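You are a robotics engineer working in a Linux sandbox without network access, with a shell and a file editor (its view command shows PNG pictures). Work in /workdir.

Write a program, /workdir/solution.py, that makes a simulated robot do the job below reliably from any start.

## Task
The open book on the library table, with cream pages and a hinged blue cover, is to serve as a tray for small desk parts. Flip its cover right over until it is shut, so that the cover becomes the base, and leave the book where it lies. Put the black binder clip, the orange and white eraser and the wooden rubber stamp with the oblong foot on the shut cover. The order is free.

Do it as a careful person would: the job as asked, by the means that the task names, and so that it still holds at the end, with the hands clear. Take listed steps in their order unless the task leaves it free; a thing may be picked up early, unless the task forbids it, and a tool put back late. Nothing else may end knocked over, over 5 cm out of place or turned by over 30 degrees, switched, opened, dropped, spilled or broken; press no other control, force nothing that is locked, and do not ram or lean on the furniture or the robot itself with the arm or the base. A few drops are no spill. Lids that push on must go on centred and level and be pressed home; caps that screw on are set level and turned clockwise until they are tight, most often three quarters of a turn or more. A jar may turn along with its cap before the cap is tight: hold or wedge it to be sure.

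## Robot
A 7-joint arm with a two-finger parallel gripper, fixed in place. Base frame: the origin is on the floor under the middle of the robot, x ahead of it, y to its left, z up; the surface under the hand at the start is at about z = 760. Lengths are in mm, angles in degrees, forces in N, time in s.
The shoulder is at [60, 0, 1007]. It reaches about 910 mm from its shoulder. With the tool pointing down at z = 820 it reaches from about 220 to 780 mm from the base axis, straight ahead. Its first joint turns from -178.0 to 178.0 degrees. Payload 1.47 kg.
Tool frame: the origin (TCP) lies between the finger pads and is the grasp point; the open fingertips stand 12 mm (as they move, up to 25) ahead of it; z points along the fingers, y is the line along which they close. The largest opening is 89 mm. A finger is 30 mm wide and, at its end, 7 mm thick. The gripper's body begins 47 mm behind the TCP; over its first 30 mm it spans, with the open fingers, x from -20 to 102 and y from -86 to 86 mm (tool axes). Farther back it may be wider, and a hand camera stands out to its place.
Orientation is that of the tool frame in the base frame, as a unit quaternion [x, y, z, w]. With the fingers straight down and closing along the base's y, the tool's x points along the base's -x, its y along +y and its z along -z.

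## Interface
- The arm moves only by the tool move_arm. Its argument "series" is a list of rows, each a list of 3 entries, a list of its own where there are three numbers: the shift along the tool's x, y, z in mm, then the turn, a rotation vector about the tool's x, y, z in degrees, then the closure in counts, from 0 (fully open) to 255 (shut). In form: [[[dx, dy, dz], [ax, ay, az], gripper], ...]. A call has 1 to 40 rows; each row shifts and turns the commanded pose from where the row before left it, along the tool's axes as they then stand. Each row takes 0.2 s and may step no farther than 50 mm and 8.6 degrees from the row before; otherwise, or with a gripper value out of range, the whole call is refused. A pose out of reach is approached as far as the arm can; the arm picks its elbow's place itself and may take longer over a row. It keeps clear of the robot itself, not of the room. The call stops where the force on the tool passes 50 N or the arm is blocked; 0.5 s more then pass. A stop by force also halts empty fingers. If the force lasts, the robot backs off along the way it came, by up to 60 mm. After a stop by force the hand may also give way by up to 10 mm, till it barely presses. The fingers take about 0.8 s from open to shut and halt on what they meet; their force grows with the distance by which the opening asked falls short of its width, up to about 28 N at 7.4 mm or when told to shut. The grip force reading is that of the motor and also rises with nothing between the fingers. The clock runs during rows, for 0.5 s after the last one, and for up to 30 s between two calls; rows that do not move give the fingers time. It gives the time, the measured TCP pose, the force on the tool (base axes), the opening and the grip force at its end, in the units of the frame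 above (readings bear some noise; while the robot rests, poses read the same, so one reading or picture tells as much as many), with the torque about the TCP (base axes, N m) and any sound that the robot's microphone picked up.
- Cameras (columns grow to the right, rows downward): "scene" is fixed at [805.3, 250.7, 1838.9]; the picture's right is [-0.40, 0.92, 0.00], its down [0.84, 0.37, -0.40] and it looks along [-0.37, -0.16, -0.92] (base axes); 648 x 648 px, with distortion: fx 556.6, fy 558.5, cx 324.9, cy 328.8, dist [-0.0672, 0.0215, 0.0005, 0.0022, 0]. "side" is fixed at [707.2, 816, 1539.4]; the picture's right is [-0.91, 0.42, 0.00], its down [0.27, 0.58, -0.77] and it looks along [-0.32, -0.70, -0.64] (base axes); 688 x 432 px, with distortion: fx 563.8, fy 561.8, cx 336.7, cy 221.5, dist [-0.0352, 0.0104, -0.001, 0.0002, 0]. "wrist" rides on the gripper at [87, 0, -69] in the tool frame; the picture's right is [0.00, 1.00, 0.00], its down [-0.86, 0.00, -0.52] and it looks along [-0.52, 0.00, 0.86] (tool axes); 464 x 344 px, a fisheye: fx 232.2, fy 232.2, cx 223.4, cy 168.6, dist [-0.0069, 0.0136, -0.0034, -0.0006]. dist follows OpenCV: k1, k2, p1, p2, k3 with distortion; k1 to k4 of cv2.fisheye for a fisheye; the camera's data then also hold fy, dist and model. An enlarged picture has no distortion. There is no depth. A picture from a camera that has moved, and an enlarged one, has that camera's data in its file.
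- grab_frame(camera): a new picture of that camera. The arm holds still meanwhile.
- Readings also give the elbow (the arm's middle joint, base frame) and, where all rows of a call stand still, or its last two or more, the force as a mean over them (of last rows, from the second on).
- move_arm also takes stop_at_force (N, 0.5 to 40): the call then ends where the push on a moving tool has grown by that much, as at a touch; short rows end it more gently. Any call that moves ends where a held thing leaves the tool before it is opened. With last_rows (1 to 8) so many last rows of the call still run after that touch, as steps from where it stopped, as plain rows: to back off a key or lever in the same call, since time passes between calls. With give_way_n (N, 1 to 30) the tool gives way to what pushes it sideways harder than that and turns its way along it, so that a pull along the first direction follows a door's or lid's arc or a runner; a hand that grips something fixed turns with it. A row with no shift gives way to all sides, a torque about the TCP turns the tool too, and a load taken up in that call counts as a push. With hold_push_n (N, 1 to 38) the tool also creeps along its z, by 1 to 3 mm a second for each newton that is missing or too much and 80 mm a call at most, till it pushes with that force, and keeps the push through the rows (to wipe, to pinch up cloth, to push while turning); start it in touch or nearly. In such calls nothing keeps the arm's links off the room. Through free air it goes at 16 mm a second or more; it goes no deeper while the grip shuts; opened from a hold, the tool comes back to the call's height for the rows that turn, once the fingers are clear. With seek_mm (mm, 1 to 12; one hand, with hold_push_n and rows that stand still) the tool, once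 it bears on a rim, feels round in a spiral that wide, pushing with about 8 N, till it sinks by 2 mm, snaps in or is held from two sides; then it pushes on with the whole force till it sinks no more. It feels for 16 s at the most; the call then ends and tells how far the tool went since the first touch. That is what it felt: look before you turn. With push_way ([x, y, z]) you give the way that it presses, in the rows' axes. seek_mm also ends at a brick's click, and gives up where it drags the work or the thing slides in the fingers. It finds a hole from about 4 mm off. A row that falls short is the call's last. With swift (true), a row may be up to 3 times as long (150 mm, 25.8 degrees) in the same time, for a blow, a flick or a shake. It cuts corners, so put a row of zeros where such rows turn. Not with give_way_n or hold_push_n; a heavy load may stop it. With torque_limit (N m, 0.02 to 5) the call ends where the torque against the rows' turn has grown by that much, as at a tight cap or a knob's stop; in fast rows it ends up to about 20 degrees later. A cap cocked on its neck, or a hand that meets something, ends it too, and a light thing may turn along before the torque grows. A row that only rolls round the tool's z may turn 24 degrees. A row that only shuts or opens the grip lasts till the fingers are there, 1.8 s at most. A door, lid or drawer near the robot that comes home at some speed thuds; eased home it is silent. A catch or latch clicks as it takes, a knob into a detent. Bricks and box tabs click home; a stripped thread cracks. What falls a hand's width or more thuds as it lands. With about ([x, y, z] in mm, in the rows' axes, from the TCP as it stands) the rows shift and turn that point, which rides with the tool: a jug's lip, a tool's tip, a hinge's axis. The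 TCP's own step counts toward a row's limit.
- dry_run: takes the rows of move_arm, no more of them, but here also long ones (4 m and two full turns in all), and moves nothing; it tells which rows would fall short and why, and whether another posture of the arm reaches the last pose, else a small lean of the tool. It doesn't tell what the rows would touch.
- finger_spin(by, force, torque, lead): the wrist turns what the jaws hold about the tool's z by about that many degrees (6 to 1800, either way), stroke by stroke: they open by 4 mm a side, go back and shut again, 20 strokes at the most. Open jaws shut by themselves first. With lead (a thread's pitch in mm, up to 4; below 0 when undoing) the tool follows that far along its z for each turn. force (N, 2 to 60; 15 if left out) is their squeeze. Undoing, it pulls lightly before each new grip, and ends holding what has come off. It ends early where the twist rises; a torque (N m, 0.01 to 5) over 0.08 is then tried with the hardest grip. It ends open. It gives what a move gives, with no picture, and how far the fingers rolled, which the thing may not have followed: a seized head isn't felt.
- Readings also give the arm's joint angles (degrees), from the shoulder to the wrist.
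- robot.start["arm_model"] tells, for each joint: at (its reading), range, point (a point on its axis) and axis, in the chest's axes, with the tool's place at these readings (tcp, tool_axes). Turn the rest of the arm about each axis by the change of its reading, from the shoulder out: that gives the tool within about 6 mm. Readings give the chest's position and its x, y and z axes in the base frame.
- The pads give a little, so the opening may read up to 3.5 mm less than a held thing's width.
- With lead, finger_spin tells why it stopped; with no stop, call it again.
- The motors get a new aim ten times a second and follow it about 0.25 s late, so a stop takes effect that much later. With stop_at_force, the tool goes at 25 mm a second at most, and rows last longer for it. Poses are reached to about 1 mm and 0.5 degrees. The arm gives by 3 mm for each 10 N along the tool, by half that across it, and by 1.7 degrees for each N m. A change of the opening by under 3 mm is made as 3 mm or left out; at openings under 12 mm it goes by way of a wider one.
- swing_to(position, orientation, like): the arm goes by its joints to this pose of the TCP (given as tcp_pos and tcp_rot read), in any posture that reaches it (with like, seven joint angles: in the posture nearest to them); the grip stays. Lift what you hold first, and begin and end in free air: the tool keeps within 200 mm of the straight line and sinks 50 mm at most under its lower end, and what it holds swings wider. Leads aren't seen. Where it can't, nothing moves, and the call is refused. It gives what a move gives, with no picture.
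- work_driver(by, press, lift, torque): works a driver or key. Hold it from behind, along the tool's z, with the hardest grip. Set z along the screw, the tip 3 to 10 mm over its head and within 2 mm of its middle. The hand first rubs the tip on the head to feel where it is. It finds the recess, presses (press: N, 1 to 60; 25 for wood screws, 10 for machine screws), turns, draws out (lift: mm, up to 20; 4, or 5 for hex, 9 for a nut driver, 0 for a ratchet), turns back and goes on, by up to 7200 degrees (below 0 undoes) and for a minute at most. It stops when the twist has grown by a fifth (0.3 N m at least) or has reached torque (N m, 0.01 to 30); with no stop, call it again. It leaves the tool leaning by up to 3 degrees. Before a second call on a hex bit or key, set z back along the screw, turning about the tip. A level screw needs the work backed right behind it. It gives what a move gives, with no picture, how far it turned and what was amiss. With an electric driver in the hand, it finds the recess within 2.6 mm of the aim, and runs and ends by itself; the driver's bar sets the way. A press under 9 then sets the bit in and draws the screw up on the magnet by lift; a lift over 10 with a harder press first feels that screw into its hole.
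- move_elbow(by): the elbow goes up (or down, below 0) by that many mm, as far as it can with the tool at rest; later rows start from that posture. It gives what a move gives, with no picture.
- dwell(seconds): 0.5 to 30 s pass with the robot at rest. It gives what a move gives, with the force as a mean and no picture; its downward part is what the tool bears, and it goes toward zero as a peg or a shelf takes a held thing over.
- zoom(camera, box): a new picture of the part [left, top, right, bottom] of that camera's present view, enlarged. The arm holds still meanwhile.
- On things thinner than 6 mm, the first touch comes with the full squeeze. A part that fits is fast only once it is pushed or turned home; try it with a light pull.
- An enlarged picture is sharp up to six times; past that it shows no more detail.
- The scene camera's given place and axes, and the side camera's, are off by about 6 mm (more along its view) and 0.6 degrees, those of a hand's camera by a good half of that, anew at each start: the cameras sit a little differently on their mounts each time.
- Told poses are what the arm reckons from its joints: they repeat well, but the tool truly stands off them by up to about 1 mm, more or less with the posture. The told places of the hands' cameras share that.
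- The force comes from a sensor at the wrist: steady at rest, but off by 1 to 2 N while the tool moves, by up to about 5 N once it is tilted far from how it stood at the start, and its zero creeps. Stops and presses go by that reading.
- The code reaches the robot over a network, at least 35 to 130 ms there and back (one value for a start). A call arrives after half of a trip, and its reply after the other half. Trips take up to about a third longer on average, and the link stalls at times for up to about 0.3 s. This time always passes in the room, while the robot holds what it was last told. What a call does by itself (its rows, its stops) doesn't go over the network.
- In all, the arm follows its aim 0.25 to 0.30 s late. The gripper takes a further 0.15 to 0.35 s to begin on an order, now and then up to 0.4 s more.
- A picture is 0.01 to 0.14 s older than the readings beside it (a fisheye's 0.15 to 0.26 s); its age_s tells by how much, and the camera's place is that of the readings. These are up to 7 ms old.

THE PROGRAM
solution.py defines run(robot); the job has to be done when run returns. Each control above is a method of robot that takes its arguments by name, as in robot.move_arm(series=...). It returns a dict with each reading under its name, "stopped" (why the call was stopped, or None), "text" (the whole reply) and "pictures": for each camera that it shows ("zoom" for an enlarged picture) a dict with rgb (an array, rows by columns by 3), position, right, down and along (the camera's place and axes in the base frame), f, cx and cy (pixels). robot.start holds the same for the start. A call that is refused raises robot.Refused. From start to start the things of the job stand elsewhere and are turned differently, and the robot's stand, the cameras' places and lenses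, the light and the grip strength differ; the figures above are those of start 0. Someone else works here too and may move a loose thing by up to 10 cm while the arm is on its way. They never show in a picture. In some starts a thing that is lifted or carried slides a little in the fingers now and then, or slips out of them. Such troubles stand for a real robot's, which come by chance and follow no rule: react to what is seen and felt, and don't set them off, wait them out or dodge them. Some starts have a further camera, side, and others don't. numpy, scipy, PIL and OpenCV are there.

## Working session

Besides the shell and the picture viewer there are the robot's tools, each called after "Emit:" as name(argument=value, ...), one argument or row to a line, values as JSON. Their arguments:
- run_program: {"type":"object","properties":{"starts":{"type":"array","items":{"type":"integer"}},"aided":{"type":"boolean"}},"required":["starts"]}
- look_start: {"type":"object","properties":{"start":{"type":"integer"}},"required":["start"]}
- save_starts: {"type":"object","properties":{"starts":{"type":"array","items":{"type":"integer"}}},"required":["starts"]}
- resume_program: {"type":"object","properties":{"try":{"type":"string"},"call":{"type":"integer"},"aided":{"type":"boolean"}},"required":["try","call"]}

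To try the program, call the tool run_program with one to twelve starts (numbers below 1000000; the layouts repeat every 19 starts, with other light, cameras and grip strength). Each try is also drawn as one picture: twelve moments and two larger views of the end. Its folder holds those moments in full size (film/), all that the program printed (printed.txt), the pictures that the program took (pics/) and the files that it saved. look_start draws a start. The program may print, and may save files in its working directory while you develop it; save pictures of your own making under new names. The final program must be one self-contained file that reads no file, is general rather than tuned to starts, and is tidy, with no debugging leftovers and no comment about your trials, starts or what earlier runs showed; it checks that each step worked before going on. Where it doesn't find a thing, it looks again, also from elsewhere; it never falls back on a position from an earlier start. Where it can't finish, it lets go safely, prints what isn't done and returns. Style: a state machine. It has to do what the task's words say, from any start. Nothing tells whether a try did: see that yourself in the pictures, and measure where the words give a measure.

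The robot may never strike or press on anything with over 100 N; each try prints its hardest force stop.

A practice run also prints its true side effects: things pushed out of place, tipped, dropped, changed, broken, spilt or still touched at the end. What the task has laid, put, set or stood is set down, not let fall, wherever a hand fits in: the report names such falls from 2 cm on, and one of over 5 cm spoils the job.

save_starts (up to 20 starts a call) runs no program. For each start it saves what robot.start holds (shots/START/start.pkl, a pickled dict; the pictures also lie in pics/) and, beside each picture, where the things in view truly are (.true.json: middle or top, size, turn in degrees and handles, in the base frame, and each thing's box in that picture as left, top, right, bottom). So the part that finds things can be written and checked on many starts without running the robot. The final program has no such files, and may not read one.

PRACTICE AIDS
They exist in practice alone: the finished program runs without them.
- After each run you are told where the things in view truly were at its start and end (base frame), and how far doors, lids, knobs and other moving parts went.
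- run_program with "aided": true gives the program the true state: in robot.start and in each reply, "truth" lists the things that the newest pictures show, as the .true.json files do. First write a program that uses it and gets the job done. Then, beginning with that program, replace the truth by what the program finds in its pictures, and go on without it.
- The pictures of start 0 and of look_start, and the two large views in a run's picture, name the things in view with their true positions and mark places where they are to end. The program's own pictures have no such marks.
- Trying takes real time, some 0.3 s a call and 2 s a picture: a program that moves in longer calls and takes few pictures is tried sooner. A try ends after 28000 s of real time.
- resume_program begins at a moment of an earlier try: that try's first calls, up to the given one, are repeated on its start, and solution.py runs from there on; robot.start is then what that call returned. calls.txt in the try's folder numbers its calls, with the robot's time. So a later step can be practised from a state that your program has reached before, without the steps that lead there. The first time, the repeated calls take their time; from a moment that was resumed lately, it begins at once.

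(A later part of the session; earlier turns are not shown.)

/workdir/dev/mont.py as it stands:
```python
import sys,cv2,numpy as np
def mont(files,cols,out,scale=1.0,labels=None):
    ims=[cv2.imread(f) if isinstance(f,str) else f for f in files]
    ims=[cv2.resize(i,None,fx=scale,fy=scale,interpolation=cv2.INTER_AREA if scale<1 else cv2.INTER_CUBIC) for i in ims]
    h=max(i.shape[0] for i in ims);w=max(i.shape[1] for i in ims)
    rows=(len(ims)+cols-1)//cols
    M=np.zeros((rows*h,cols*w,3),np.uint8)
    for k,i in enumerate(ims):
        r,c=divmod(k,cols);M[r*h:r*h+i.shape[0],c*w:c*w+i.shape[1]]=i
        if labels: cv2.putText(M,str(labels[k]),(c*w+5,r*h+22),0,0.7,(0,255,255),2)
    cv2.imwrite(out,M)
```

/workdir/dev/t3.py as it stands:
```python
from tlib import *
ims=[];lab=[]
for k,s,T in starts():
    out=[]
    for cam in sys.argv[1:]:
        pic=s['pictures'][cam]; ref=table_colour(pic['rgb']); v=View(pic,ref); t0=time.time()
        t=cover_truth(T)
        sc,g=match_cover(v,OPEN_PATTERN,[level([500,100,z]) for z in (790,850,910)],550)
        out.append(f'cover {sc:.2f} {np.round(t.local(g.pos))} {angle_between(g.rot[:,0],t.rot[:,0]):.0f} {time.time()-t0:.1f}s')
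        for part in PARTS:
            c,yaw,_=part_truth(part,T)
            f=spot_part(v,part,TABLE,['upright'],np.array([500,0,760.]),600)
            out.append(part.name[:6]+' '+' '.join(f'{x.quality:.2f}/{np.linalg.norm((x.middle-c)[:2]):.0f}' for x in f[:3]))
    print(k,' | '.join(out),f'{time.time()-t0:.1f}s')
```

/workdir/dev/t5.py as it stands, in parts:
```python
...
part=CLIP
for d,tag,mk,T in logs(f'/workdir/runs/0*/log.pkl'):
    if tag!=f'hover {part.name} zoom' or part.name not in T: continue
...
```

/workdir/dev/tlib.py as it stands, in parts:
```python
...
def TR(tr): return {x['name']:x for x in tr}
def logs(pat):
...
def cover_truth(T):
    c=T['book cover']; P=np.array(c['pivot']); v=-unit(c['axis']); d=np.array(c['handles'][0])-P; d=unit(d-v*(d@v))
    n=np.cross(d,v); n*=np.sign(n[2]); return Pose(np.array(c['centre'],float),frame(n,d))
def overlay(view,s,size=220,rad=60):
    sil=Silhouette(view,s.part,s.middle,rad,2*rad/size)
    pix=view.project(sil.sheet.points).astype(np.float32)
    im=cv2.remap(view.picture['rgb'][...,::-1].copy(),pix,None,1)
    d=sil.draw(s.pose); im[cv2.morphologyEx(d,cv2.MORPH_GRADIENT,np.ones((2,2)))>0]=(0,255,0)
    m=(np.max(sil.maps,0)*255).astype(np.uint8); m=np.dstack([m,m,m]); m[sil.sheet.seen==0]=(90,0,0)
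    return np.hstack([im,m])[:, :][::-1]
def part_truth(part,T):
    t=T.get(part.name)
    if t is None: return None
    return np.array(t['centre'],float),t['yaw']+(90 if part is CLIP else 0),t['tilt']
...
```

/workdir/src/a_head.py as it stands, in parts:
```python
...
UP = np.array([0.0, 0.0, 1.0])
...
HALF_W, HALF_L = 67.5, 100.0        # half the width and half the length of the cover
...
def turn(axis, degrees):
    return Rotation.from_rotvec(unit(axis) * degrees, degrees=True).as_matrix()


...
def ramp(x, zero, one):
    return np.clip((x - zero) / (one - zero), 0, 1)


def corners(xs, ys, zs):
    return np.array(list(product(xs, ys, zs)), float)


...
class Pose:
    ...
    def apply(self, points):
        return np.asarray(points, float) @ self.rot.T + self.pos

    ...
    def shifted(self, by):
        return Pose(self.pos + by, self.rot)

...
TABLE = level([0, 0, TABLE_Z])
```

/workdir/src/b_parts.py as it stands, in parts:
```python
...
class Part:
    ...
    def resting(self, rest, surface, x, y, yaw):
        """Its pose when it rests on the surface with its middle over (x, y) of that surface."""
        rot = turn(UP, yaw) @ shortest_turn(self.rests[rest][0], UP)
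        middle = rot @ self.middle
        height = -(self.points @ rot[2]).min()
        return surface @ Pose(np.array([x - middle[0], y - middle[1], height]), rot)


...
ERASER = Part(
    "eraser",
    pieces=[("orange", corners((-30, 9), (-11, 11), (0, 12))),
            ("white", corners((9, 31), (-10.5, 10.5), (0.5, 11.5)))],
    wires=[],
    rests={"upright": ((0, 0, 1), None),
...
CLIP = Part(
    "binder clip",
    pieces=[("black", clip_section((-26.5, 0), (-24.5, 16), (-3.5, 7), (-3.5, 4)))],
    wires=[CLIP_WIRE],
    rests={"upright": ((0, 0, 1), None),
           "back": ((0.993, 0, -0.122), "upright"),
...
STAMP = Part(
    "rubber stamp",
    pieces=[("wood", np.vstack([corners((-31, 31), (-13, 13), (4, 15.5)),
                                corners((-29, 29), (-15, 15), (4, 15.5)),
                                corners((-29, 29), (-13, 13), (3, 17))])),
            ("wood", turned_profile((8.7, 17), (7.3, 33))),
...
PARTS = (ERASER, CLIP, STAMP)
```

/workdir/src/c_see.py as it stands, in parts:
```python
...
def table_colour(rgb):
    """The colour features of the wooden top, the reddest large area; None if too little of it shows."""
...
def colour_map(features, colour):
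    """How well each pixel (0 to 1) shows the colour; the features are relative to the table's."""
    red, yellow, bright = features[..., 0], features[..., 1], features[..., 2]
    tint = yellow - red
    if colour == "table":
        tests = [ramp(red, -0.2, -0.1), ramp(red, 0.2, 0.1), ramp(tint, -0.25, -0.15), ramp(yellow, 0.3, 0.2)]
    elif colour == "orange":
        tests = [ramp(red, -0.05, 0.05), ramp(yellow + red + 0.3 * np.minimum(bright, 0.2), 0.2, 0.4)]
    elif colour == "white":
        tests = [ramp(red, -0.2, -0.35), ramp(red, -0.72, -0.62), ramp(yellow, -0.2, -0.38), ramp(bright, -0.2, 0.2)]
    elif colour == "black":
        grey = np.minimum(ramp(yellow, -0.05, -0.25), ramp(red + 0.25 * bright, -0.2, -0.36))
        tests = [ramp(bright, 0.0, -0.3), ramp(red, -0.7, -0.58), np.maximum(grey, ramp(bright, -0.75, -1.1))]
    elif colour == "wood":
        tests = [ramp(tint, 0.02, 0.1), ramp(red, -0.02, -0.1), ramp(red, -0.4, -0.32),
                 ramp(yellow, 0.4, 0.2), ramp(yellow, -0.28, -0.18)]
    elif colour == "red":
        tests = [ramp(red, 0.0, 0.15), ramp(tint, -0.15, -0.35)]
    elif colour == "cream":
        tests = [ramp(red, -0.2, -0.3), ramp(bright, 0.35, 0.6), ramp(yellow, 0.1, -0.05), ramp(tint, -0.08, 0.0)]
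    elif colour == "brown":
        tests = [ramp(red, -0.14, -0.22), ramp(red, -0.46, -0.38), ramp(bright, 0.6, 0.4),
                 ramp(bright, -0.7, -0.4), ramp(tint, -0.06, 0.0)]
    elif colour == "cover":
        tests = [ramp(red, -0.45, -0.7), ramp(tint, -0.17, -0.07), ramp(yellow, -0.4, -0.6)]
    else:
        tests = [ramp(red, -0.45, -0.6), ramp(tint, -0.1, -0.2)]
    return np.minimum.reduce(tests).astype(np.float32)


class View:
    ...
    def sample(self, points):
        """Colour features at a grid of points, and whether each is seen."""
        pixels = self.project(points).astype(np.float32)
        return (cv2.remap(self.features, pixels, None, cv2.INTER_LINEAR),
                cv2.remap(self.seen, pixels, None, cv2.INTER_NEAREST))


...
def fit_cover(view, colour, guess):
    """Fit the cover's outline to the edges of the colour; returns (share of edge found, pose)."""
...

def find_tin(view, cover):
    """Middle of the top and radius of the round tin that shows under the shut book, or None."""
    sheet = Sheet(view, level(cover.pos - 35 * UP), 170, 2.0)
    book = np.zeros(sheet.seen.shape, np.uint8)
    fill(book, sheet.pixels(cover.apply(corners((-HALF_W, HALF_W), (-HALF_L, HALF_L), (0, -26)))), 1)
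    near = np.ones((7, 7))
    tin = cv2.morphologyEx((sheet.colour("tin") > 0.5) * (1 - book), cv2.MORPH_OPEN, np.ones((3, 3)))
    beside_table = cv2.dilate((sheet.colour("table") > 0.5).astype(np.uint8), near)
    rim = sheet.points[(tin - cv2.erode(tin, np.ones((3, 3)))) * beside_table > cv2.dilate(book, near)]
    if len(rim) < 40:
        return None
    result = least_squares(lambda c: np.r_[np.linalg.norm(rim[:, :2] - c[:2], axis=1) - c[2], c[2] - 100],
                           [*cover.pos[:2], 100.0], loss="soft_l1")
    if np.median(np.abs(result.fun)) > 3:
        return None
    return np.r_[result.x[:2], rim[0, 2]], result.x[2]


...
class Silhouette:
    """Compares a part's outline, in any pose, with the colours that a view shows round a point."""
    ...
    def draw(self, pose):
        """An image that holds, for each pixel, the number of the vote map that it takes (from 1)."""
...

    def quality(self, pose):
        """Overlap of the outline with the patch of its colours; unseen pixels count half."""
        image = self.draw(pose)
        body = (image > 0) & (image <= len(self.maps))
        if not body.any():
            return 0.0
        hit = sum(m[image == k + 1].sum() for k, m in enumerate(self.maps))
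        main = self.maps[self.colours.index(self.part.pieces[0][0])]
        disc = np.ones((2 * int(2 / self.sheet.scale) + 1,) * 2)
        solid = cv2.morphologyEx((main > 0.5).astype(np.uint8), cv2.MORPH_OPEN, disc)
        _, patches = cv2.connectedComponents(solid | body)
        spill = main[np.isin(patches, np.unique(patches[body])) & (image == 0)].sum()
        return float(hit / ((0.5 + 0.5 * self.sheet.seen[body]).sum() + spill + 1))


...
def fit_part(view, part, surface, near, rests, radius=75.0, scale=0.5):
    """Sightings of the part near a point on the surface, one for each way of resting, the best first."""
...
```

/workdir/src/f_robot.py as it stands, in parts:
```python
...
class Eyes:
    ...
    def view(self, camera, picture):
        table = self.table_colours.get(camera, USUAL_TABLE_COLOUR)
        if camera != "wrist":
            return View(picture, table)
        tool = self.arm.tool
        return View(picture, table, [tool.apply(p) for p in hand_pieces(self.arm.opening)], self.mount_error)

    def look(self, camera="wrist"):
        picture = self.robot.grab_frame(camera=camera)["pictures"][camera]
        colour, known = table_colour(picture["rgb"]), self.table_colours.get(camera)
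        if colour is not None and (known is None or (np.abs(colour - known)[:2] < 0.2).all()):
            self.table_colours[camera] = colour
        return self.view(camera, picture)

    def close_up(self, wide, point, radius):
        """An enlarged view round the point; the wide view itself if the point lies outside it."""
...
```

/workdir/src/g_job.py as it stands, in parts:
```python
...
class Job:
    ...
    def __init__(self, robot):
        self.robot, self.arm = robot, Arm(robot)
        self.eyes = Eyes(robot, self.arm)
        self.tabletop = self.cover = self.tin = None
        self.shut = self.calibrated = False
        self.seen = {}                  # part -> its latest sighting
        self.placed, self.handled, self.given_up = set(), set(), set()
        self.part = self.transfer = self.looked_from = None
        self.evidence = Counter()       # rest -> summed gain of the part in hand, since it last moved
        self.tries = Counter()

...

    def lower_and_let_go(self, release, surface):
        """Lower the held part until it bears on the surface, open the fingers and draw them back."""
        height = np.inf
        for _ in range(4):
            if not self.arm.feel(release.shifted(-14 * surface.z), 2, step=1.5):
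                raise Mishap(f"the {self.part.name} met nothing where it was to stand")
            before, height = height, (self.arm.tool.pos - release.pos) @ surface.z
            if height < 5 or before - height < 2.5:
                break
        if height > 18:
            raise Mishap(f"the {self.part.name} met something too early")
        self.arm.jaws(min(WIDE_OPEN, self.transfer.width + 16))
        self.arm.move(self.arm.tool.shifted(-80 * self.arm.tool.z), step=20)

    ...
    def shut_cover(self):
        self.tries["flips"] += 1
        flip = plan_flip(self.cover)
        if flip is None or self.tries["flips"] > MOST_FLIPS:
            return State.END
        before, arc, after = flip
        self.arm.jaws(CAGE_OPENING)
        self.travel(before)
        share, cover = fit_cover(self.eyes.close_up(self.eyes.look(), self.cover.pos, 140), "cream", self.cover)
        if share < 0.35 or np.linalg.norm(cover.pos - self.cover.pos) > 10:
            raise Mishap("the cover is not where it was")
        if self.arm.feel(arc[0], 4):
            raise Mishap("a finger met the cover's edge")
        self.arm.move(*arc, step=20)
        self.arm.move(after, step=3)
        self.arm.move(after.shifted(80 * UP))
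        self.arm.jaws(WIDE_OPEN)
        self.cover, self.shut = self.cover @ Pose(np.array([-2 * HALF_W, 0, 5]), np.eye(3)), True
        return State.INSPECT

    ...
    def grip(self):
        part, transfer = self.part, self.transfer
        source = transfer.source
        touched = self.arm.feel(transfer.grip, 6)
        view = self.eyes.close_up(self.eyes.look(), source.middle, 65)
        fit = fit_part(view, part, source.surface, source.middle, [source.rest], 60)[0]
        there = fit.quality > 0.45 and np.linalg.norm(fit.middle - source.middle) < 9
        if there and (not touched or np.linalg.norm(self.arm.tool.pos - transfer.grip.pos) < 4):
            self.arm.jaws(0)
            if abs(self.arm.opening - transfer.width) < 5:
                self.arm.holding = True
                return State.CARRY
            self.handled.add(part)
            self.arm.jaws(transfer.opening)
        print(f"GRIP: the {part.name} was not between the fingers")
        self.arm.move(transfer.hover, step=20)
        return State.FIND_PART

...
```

```bash
cd /workdir && for k in 3 4 8; do grep -A6 ">> shut_cover" runs/013_start$k/lines.txt | grep fit_cover | head -3; done; for k in 5 8 4; do echo $k; grep -A4 ">> grip" runs/013_start$k/lines.txt | grep -E "fit " | head -4| cut -c1-200; done; grep "cover err" runs/013*/lines.txt | grep -v "mount \[0.0" | awk '{k=$1; if(c[k]++<1 || ($0 ~ /True/ && d[k]++<1)) print}' | cut -c9-130
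cd dev; cat > t10.py <<'EOF'
from tlib import *
ims=[];lab=[]
for k in (3,4,8):
  for d,tag,mk,T in logs(f'/workdir/runs/013_start{k}/log.pkl'):
    if tag=='shut_cover zoom':
        v=mk(); im=v.picture['rgb'][...,::-1].copy(); m=(colour_map(v.features,'cream')*v.seen*255).astype(np.uint8)
        ims+=[im,np.dstack([m]*3)]; break
for k,part in ((5,ERASER),(8,CLIP),(4,CLIP)):
  for d,tag,mk,T in logs(f'/workdir/runs/013_start{k}/log.pkl'):
    if tag==f'grip {part.name} zoom':
        v=mk(); c=part_truth(part,T)[0]; s=fit_part(v,part,TABLE,c,['upright'],60)[0]; o=overlay(v,s,464,60); ims+=[o[:,:o.shape[1]//2],o[:,o.shape[1]//2:]]; break
mont(ims,4,'m.png',.7)
EOF
python t10.py
```

```text
   fit_cover cream 0.33 [-33.0, 29.1, 43.4] [-32.6, 30.2, 42.5]
   fit_cover cream 0.52 [-3.7, 2.3, 9.4] [-3.2, 3.9, 7.7]
   fit_cover cream 0.38 [2.8, 1.1, 23.4] [3.1, 2.4, 20.4]
   fit_cover cream 0.5 [-8.2, 5.2, 4.9] [-6.0, 4.9, 5.8]
   fit_cover cream 0.5 [0.5, -1.0, 3.0] [2.8, -1.2, 2.0]
   fit_cover cream 0.0 [0.0, 0.0, 0.0] [0.2, -0.8, 1.6]
   fit_cover cream 0.54 [-2.3, 3.4, 2.9] [-2.3, 2.7, 3.5]
5
   fit eraser upright q0.43 [675.1, 14.8, 766.0] [('uprigh', 249)] ('err', [-35.9, 15.8, 0.0], 'tilt', 0)
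   fit eraser upright q0.00 [691.2, 88.4, 766.0] [('uprigh', 0)] ('err', [-19.8, 89.4, 0.0], 'tilt', 0)
   fit eraser upright q0.00 [630.3, -6.1, 766.0] [('uprigh', 0)] ('err', [-80.7, -5.1, 0.0], 'tilt', 0)
   fit eraser upright q0.00 [630.7, -6.4, 766.0] [('uprigh', 0)] ('err', [-80.3, -5.4, 0.0], 'tilt', 0)
8
   fit eraser upright q0.74 [581.0, 266.8, 766.0] [('uprigh', 869)] ('err', [-1.0, -3.2, 0.0], 'tilt', 0)
   fit binder clip upright q0.52 [677.9, -8.6, 768.0] [('uprigh', 694)] ('err', [-27.1, -2.6, 0.0], 'tilt', 0)
   fit binder clip upright q0.50 [686.9, -24.8, 768.0] [('uprigh', 696)] ('err', [-18.1, -18.8, 0.0], 'tilt', 0)
   fit binder clip upright q0.51 [677.7, -6.8, 768.0] [('uprigh', 699)] ('err', [-27.3, -0.8, 0.0], 'tilt', 0)
4
   fit eraser upright q0.79 [672.3, -50.8, 766.0] [('uprigh', 1033)] ('err', [1.3, -1.8, 0.0], 'tilt', 0)
   fit binder clip upright q0.00 [723.6, 130.4, 768.0] [('uprigh', 0)] ('err', [87.6, -113.6, 0.0], 'tilt', 0)
   fit binder clip upright q0.94 [638.5, 241.5, 768.0] [('uprigh', 1052)] ('err', [2.5, -2.5, 0.0], 'tilt', 0)
   fit rubber stamp upright q0.98 [816.1, -3.9, 799.0] [('uprigh', 2384)] ('err', [0.1, -2.9, 0.0], 'tilt', 0)
_start1/lines.txt:   cover err [0.3, -0.6, 0.3] shut False mount [-0.1, 2.0, -3.5, 0.0, -0.2, -0.1] tin None []
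_start1/lines.txt:   cover err [-0.5, 0.8, 0.2] shut True mount [-0.1, 2.0, -3.5, 0.0, -0.2, -0.1] tin ([409.6, 372.4, 847
_start2/lines.txt:   cover err [0.7, 1.0, 0.8] shut False mount [2.3, -3.2, -0.8, -0.2, 0.2, 0.2] tin None []
_start2/lines.txt:   cover err [-0.1, 2.1, 0.2] shut True mount [2.3, -3.2, -0.8, -0.2, 0.2, 0.2] tin ([481.0, 302.7, 847.
_start3/lines.txt:   cover err [0.4, 1.1, -1.0] shut False mount [2.3, -2.6, -1.4, 0.1, -0.1, -0.2] tin None []
_start4/lines.txt:   cover err [2.2, -0.2, 0.9] shut False mount [2.8, 1.8, 0.7, -0.3, 0.2, 0.1] tin None []
_start4/lines.txt:   cover err [1.6, 0.5, 1.9] shut True mount [2.8, 1.8, 0.7, -0.3, 0.2, 0.1] tin ([411.5, 301.5, 848.9],
_start5/lines.txt:   cover err [0.0, 0.2, 0.7] shut False mount [-0.3, -1.3, -4.6, 0.2, -0.1, -0.2] tin None []
_start5/lines.txt:   cover err [-0.9, 1.5, -0.0] shut True mount [-0.3, -1.3, -4.6, 0.2, -0.1, -0.2] tin ([409.4, 301.9, 8
_start6/lines.txt:   cover err [0.5, 1.1, 0.9] shut False mount [-0.8, -4.2, 1.6, -0.1, -0.1, 0.0] tin None []
_start6/lines.txt:   cover err [-0.7, 1.8, -0.8] shut True mount [-0.8, -4.2, 1.6, -0.1, -0.1, 0.0] tin ([409.3, 231.7, 84
_start7/lines.txt:   cover err [0.5, 0.1, 0.4] shut False mount [1.0, -0.4, 2.5, 0.0, -0.0, -0.0] tin None []
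_start7/lines.txt:   cover err [-0.2, 1.4, 0.8] shut True mount [1.0, -0.4, 2.5, 0.0, -0.0, -0.0] tin ([409.9, 302.1, 847.
_start8/lines.txt:   cover err [0.2, -0.8, 1.6] shut False mount [1.2, -2.4, 6.2, 0.0, 0.1, 0.1] tin None []
_start8/lines.txt:   cover err [-0.8, 1.3, 1.8] shut True mount [1.2, -2.4, 6.2, 0.0, 0.1, 0.1] tin ([374.1, 337.1, 848.8]
noref /workdir/runs/013_start4/log.pkl shut_cover
noref /workdir/runs/013_start4/log.pkl shut_cover
```

View /workdir/dev/m.png

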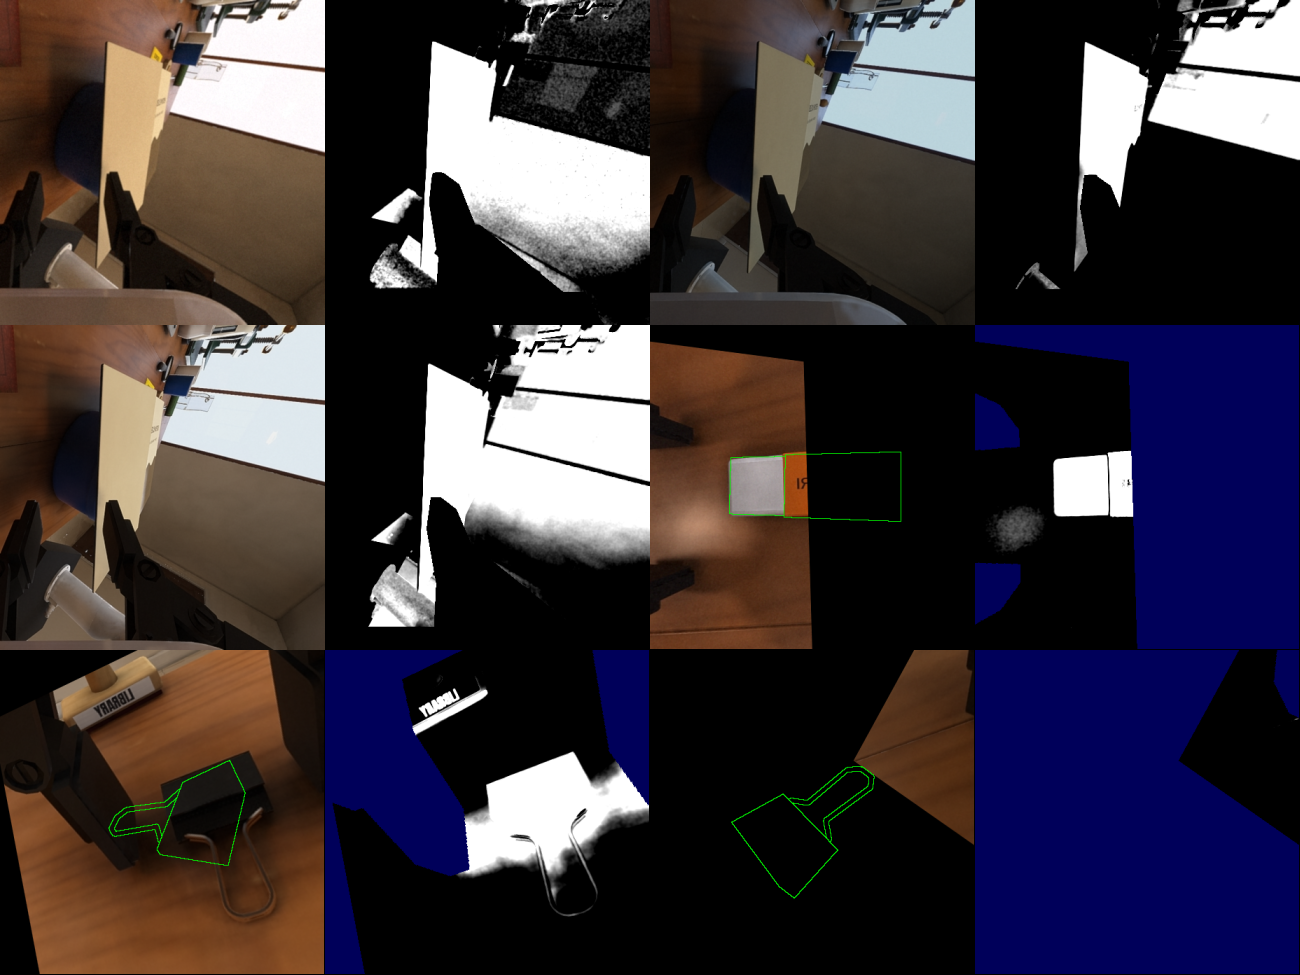

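```bash
cd /workdir && grep -E "^>>|fit eraser|plan" runs/013_start5/lines.txt | sed -n 5,32p | cut -c1-170
```

```text
>> inspect call 25 pic 11
>> find_part eraser call 29 pic 14
   fit eraser upright q0.94 [662.2, 45.7, 766.0] [('uprigh', 1579)] ('err', [0.2, -0.3, 0.0], 'tilt', 0)
>> aim eraser call 32 pic 16
   fit eraser upright q0.82 [662.8, 45.0, 766.0] [('uprigh', 1190)] ('err', [0.8, -1.0, 0.0], 'tilt', 0)
   plan w 22 50 tilt 0 roll 42 84 over -107 -> upright [0.0, 52.0, 6.0]
>> aim eraser call 36 pic 18
   plan w 22 50 tilt 0 roll 42 84 over -106 -> upright [0.0, 52.0, 6.0]
>> grip eraser call 38 pic 18
   fit eraser upright q0.43 [675.1, 14.8, 766.0] [('uprigh', 249)] ('err', [-35.9, 15.8, 0.0], 'tilt', 0)
>> find_part eraser call 42 pic 20
   fit eraser upright q0.92 [710.8, -0.3, 766.0] [('uprigh', 1558)] ('err', [-0.2, 0.7, 0.0], 'tilt', 0)
>> aim eraser call 45 pic 22
   fit eraser upright q0.84 [712.0, -1.1, 766.0] [('uprigh', 1254)] ('err', [1.0, -0.1, 0.0], 'tilt', 0)
   plan w 22 50 tilt 0 roll 37 84 over -60 -> upright [0.0, 52.0, 6.0]
>> aim eraser call 49 pic 24
   plan w 22 50 tilt 0 roll 37 84 over -59 -> upright [0.0, 52.0, 6.0]
>> grip eraser call 51 pic 24
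   fit eraser upright q0.00 [691.2, 88.4, 766.0] [('uprigh', 0)] ('err', [-19.8, 89.4, 0.0], 'tilt', 0)
>> find_part eraser call 55 pic 26
   fit eraser upright q0.93 [711.4, 0.0, 766.0] [('uprigh', 1576)] ('err', [0.4, 1.0, 0.0], 'tilt', 0)
>> aim eraser call 58 pic 28
   fit eraser upright q0.82 [711.8, -0.8, 766.0] [('uprigh', 1207)] ('err', [0.8, 0.2, 0.0], 'tilt', 0)
   plan w 22 50 tilt 0 roll 37 84 over -60 -> upright [0.0, 52.0, 6.0]
>> aim eraser call 62 pic 30
   plan w 22 50 tilt 0 roll 37 84 over -59 -> upright [0.0, 52.0, 6.0]
>> grip eraser call 64 pic 30
   fit eraser upright q0.00 [630.3, -6.1, 766.0] [('uprigh', 0)] ('err', [-80.7, -5.1, 0.0], 'tilt', 0)
```

```bash
cd /workdir/dev; cat > t10.py <<'EOF'
from tlib import *
ims=[];lab=[]
L=pickle.load(open('/workdir/runs/013_start5/log.pkl','rb'))
for i in (22,23,24,25,30,31):
    tag,pic,tr,*_=L[i]; ims.append(pic['rgb'][...,::-1].copy()); lab.append(tag); print(tag,table_colour(pic['rgb']),TR(tr).get('eraser',{}).get('centre'))
mont(ims,3,'m.png',.8,lab)
EOF
python t10.py
```

```text
aim eraser [0.54047084 0.52404726 4.288444  ] [711.0, -1.0, 766.0]
aim eraser zoom [0.55612445 0.53075933 4.1030736 ] [711.0, -1.0, 766.0]
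grip eraser [0.53535175 0.5098598  4.2447104 ] [711.0, -1.0, 766.0]
grip eraser zoom [0.54679394 0.51118004 4.08579   ] [711.0, -1.0, 766.0]
grip eraser [0.5380492 0.5146291 4.17015  ] [711.0, -1.0, 766.0]
grip eraser zoom [0.54374075 0.5071888  4.1505938 ] [711.0, -1.0, 766.0]
```

View /workdir/dev/m.png

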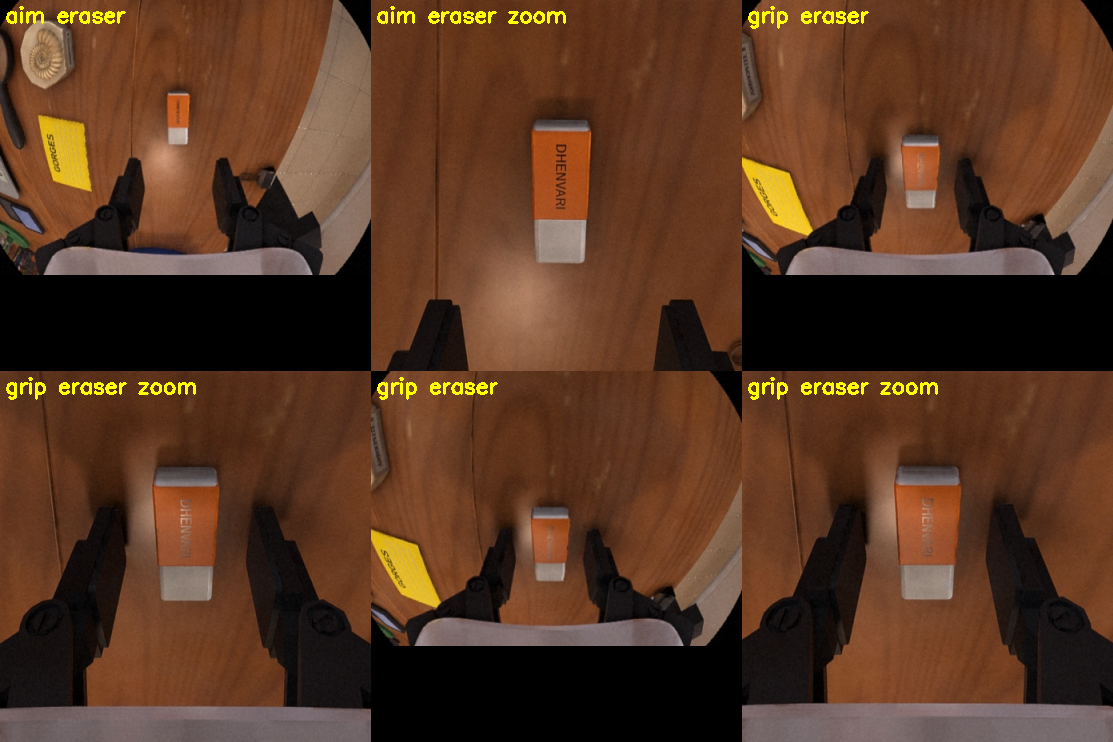

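```bash
cd /workdir/dev; cat >> tlib.py <<'EOF'
def true_pose(part,T,surface=TABLE):
    c,yaw,tilt=part_truth(part,T)
    if tilt>3 or c[2]>810: return None
    return part.resting('upright',TABLE,c[0],c[1],yaw)
EOF
cat > t11.py <<'EOF'
from tlib import *
D={'orange':[],'wood':[],'table':[],'white':[]}; rng=np.random.default_rng(0); meta={k:[] for k in D}
for d,tag,mk,T in logs('/workdir/runs/0*/log.pkl'):
    for part,cols in((ERASER,('orange','white')),(STAMP,('wood',))):
        if not(tag.endswith(part.name+' zoom') and part.name in T and tag.split()[0] in('far','hover','down','find_part','aim','grip')): continue
        p=true_pose(part,T); v=mk()
        if p is None:
            if part is not STAMP or T[part.name]['tilt']<60: continue
            p=fit_part(v,part,TABLE,np.array(T[part.name]['centre']),list(part.rests))[0].pose
        sil=Silhouette(v,part,p.apply(part.middle),70,1.0); im=sil.draw(p); F=sil.sheet.features; seen=sil.sheet.seen>0
        for c in cols:
            m=(cv2.erode((im==sil.colours.index(c)+1).astype(np.uint8),np.ones((9,9)))>0)&seen
            if m.sum()>30: D[c].append(F[m][rng.integers(0,m.sum(),60)]); meta[c].append((d,tag))
        m=(cv2.dilate(im,np.ones((21,21)))==0)&seen
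        if m.sum()>100: D['table'].append(F[m][rng.integers(0,m.sum(),300)])
pickle.dump((D,meta),open('feat.pkl','wb'))
EOF
python t11.py >/dev/null; cat > t12.py <<'EOF'
from tlib import *
D,meta=pickle.load(open('feat.pkl','rb'))
def plot(ax,rng):
    im=np.full((480,480,3),255,np.uint8)
    for k in np.arange(-2,2,.1):
        for a in(0,1):
            q=int((k-rng[a][0])/(rng[a][1]-rng[a][0])*480); c=(0,0,0) if abs(k)<1e-6 else (200,200,200) if abs(k*2-round(k*2))<1e-6 else (235,235,235)
            cv2.line(im,*(((q,0),(q,480)) if a==0 else ((0,480-q),(480,480-q))),c,1)
    for c,col in(('table',(120,120,120)),('white',(255,0,0)),('orange',(0,100,255)),('wood',(0,170,0))):
        F=np.vstack(D[c]); X=ax(F)
        x=((X[0]-rng[0][0])/(rng[0][1]-rng[0][0])*480).astype(int); y=480-((X[1]-rng[1][0])/(rng[1][1]-rng[1][0])*480).astype(int)
        ok=(x>=0)&(x<480)&(y>=0)&(y<480); im[y[ok],x[ok]]=col
    return im
mont([plot(lambda F:(F[:,0],F[:,1]),((-.7,.5),(-.7,1.))),plot(lambda F:(F[:,0],F[:,2]),((-.7,.5),(-1.2,1.2))),plot(lambda F:(F[:,1],F[:,2]),((-.7,1.),(-1.2,1.2)))],3,'m.png',1,['red/yellow','red/bright','yellow/bright'])
for c in('orange','wood','white'):
    r=[(colour_map(F,c).mean(),m) for F,m in zip(D[c],meta[c])]; r.sort(); print(c,len(r),[(round(float(a),2),m[0][4:],m[1][:4]) for a,m in r[:8]],'false',np.round(np.sort([colour_map(F,c).mean() for F in D['table']])[-5:],2))
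EOF
python t12.py
```

```text
orange 118 [(0.01, 'start6', 'grip'), (0.11, 'start7', 'grip'), (0.16, 'start5', 'grip'), (0.17, 'start5', 'down'), (0.18, 'start5', 'grip'), (0.22, 'start5', 'grip'), (0.22, 'start5', 'grip'), (0.25, 'start5', 'grip')] false [0.02 0.02 0.03 0.06 0.06]
wood 81 [(0.47, 'start3', 'grip'), (0.51, 'start9', 'down'), (0.52, 'start3', 'down'), (0.56, 'start1', 'grip'), (0.61, 'start9', 'grip'), (0.63, 'start29', 'far '), (0.64, 'start12', 'grip'), (0.65, 'start32', 'hove')] false [0.11 0.13 0.13 0.14 0.14]
white 110 [(0.36, 'start3', 'grip'), (0.43, 'start8', 'down'), (0.6, 'start8', 'grip'), (0.67, 'start3', 'down'), (0.69, 'start8', 'down'), (0.73, 'start6', 'grip'), (0.75, 'start21', 'far '), (0.8, 'start21', 'hove')] false [0.24 0.28 0.28 0.35 0.36]
```

View /workdir/dev/m.png

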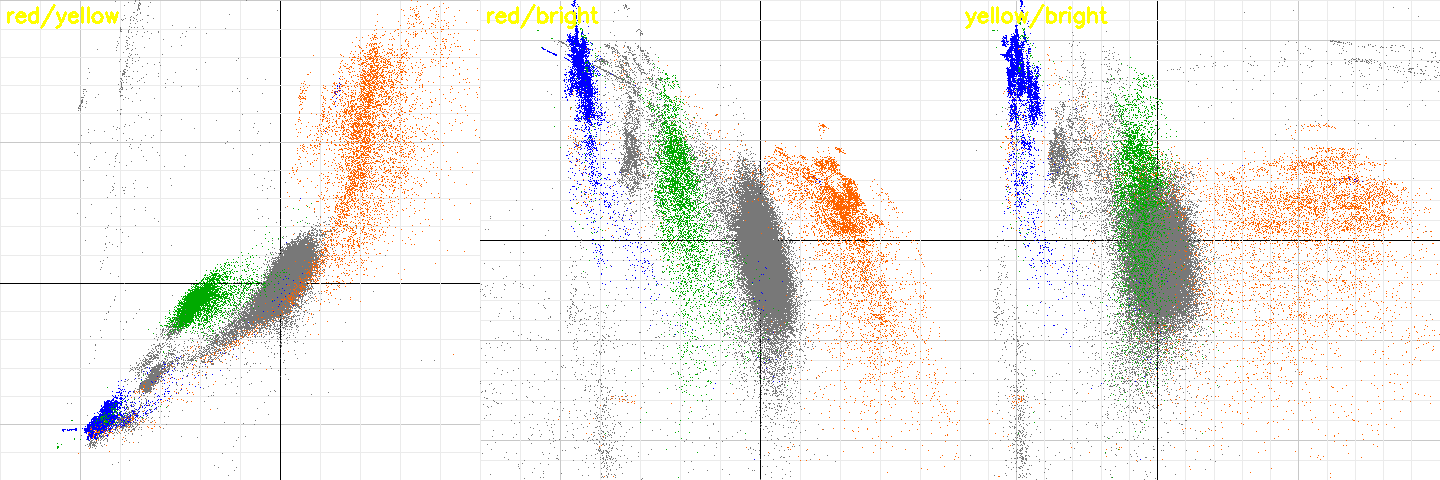

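```bash
cd /workdir && python - <<'EOF'
s=open('src/c_see.py').read()
s=s.replace('''        tests = [ramp(red, -0.05, 0.05), ramp(yellow + red + 0.3 * np.minimum(bright, 0.2), 0.2, 0.4)]''',
'''        tests = [ramp(red, -0.05, 0.02), ramp(tint, -0.22, -0.14), ramp(red + 0.2 * bright + 0.2 * yellow, 0.06, 0.13)]''')
s=s.replace('''    def quality(self, pose):
        """Overlap of the outline with the patch of its colours; unseen pixels count half."""
        image = self.draw(pose)
        body = (image > 0) & (image <= len(self.maps))
        if not body.any():
            return 0.0
        hit = sum(m[image == k + 1].sum() for k, m in enumerate(self.maps))
''','''    def filled(self, pose):
        """The share of the outline, as far as it is seen, that shows the right colours."""
        image = self.draw(pose)
        hit = sum(m[image == k + 1].sum() for k, m in enumerate(self.maps))
        return float(hit / (self.sheet.seen[(image > 0) & (image <= len(self.maps))].sum() + 1))

    def quality(self, pose):
        """Overlap of the outline with the patch of its colours; unseen pixels count half."""
        image = self.draw(pose)
        body = (image > 0) & (image <= len(self.maps))
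        hit = self.filled(pose) * self.sheet.seen[body].sum()
''')
s=s.replace('''def find_tin(view, cover):''','''def edge_in_place(view, cover):
    """Whether the open cover's fore-edge shows where it is expected: cream inside, and not outside."""
    shares = []
    for offsets in (np.linspace(-25, -8, 6), np.linspace(8, 25, 6)):
        features, seen = view.sample(cover.apply(corners(HALF_W + offsets, np.linspace(-80, 80, 17), [0]))[None])
        shares.append((colour_map(features, "cream") * seen).sum() / (seen.sum() + 1))
    return shares[0] - shares[1] > 0.4


def find_tin(view, cover):''')
open('src/c_see.py','w').write(s)
s=open('src/b_parts.py').read()
s=s.replace('''    pieces=[("orange", corners((-30, 9), (-11, 11), (0, 12))),
            ("white", corners((9, 31), (-10.5, 10.5), (0.5, 11.5)))],''','''    pieces=[("orange", corners((-29.5, 9), (-11, 11), (0, 12))),
            ("white", corners((9, 31), (-10.5, 10.5), (0.5, 11.5))),
            ("white", corners((-31, -29.5), (-10.5, 10.5), (0.5, 11.5)))],''')
open('src/b_parts.py','w').write(s)
s=open('src/g_job.py').read()
s=s.replace('''        share, cover = fit_cover(self.eyes.close_up(self.eyes.look(), self.cover.pos, 140), "cream", self.cover)
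        if share < 0.35 or np.linalg.norm(cover.pos - self.cover.pos) > 10:
''','''        if not self.still_there(self.cover.pos, edge_in_place(self.eyes.look(), self.cover)):
''')
s=s.replace('''        view = self.eyes.close_up(self.eyes.look(), source.middle, 65)
        fit = fit_part(view, part, source.surface, source.middle, [source.rest], 60)[0]
        there = fit.quality > 0.45 and np.linalg.norm(fit.middle - source.middle) < 9
''','''        filled = Silhouette(self.eyes.look(), part, source.middle, 60, 0.5).filled(source.pose)
        there = self.still_there(source.middle, filled > 0.55)
''')
s=s.replace('''    def lower_and_let_go(''','''    def still_there(self, place, shown):
        """Judge a last look from close by, where glare and the hand's shadow can mislead.

        A doubt is overruled once the thing has been measured anew and found at the same place.
        """
        confirmed = self.doubted is not None and np.linalg.norm(self.doubted - place) < 5
        self.doubted = None if shown or confirmed else place
        return shown or confirmed

    def lower_and_let_go(''')
s=s.replace("self.part = self.transfer = self.looked_from = None","self.part = self.transfer = self.looked_from = self.doubted = None")
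open('src/g_job.py','w').write(s)
EOF
cd dev; python t12.py; cat > t13.py <<'EOF'
from tlib import *
R={p.name:[] for p in PARTS}; E=[]
for d,tag,mk,T in logs('/workdir/runs/0*/log.pkl'):
    if tag in('shut_cover','edge') and 'book cover' in T:
        v=mk(); t=cover_truth(T); E.append(''.join('TF'[not edge_in_place(v,t.shifted(t.rot@s))] for s in([0,0,0],[15,0,0],[-15,0,0],[0,0,12],[0,0,-12])))
    for part in PARTS:
        if tag in('grip '+part.name,'down '+part.name) and part.name in T and (tag[0]=='d')==(d<'011'):
            p=true_pose(part,T)
            if p is None: continue
            v=mk(); c=p.apply(part.middle)
            if np.linalg.norm(v.eye-c)>160: continue
            s=Silhouette(v,part,c,70,.5); R[part.name].append((round(s.filled(p),2),round(max(s.filled(p.shifted(turn(UP,a)@[18,0,0])) for a in range(0,360,45)),2)))
print(E)
for k in R: print(k,sorted(set(R[k])))
EOF
python t13.py | grep -v noref; python t3.py scene | cut -d'|' -f2 | tr '\n' ';'
```

```text
orange 118 [(0.13, 'start7', 'grip'), (0.28, 'start6', 'grip'), (0.42, 'start5', 'grip'), (0.49, 'start5', 'grip'), (0.49, 'start5', 'grip'), (0.55, 'start5', 'grip'), (0.55, 'start5', 'grip'), (0.56, 'start5', 'grip')] false [0.09 0.1  0.1  0.11 0.15]
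wood 81 [(0.47, 'start3', 'grip'), (0.51, 'start9', 'down'), (0.52, 'start3', 'down'), (0.56, 'start1', 'grip'), (0.61, 'start9', 'grip'), (0.63, 'start29', 'far '), (0.64, 'start12', 'grip'), (0.65, 'start32', 'hove')] false [0.11 0.13 0.13 0.14 0.14]
white 110 [(0.36, 'start3', 'grip'), (0.43, 'start8', 'down'), (0.6, 'start8', 'grip'), (0.67, 'start3', 'down'), (0.69, 'start8', 'down'), (0.73, 'start6', 'grip'), (0.75, 'start21', 'far '), (0.8, 'start21', 'hove')] false [0.24 0.28 0.28 0.35 0.36]
['TTTFF', 'TFTTT', 'TFFFF', 'TTTTT', 'TFTFF', 'TFTFF', 'TFTFF', 'TTFTT', 'TFTFF', 'TTTFF', 'TTTFF', 'TFTFF', 'TTTFF', 'TTTFF', 'TTTFF', 'TFTFF', 'TFTFF', 'TFTTF', 'TFTFF', 'TTTFF', 'TTTFF', 'TTTFF', 'TTTFF', 'TFTFF']
eraser [(0.43, 0.85), (0.64, 0.65), (0.66, 0.58), (0.66, 0.79), (0.67, 0.33), (0.68, 0.23), (0.69, 0.26), (0.7, 0.24), (0.71, 0.24), (0.72, 0.23), (0.72, 0.25), (0.73, 0.24), (0.74, 0.24), (0.74, 0.31), (0.74, 0.48), (0.75, 0.32), (0.76, 0.33), (0.76, 0.36), (0.76, 0.53), (0.8, 0.38), (0.8, 0.47), (0.83, 0.33), (0.83, 0.41), (0.85, 0.41), (0.89, 0.43), (0.91, 0.42), (0.91, 0.44), (0.93, 0.38)]
binder clip [(0.46, 0.45), (0.53, 0.37), (0.81, 0.66), (0.82, 0.41), (0.84, 0.85), (0.87, 0.79), (0.92, 0.61), (0.93, 0.77), (0.95, 0.8), (0.96, 0.56), (0.97, 0.88), (0.98, 0.68), (0.98, 0.82), (0.99, 0.88), (0.99, 0.9), (0.99, 0.91), (0.99, 0.92), (0.99, 0.97), (1.0, 0.69), (1.0, 0.94)]
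rubber stamp [(0.43, 0.37), (0.48, 0.36), (0.49, 0.39), (0.52, 0.36), (0.52, 0.37), (0.64, 0.46), (0.68, 0.64), (0.7, 0.62), (0.79, 0.56), (0.79, 0.62), (0.8, 0.56), (0.81, 0.58), (0.83, 0.64), (0.84, 0.72), (0.89, 0.72), (0.92, 0.66), (0.93, 0.71), (0.95, 0.72)]
 eraser 0.81/1 0.14/897 ; eraser 0.74/11 ; eraser 0.81/8 0.08/146 ; eraser 0.81/13 ; eraser 0.76/9 0.21/966 0.21/969 ; eraser 0.82/3 ; eraser 0.77/14 ; eraser 0.76/8 0.08/635 ; eraser 0.80/7 ; eraser 0.80/6 0.00/438 ; eraser 0.73/9 0.19/343 0.09/354 ; eraser 0.86/15 ; eraser 0.85/4 ; eraser 0.79/4 ; eraser 0.73/8 ; eraser 0.79/6 0.57/316 ; eraser 0.82/3 0.05/579 ; eraser 0.77/15 0.00/312 ; eraser 0.79/7 ;
```

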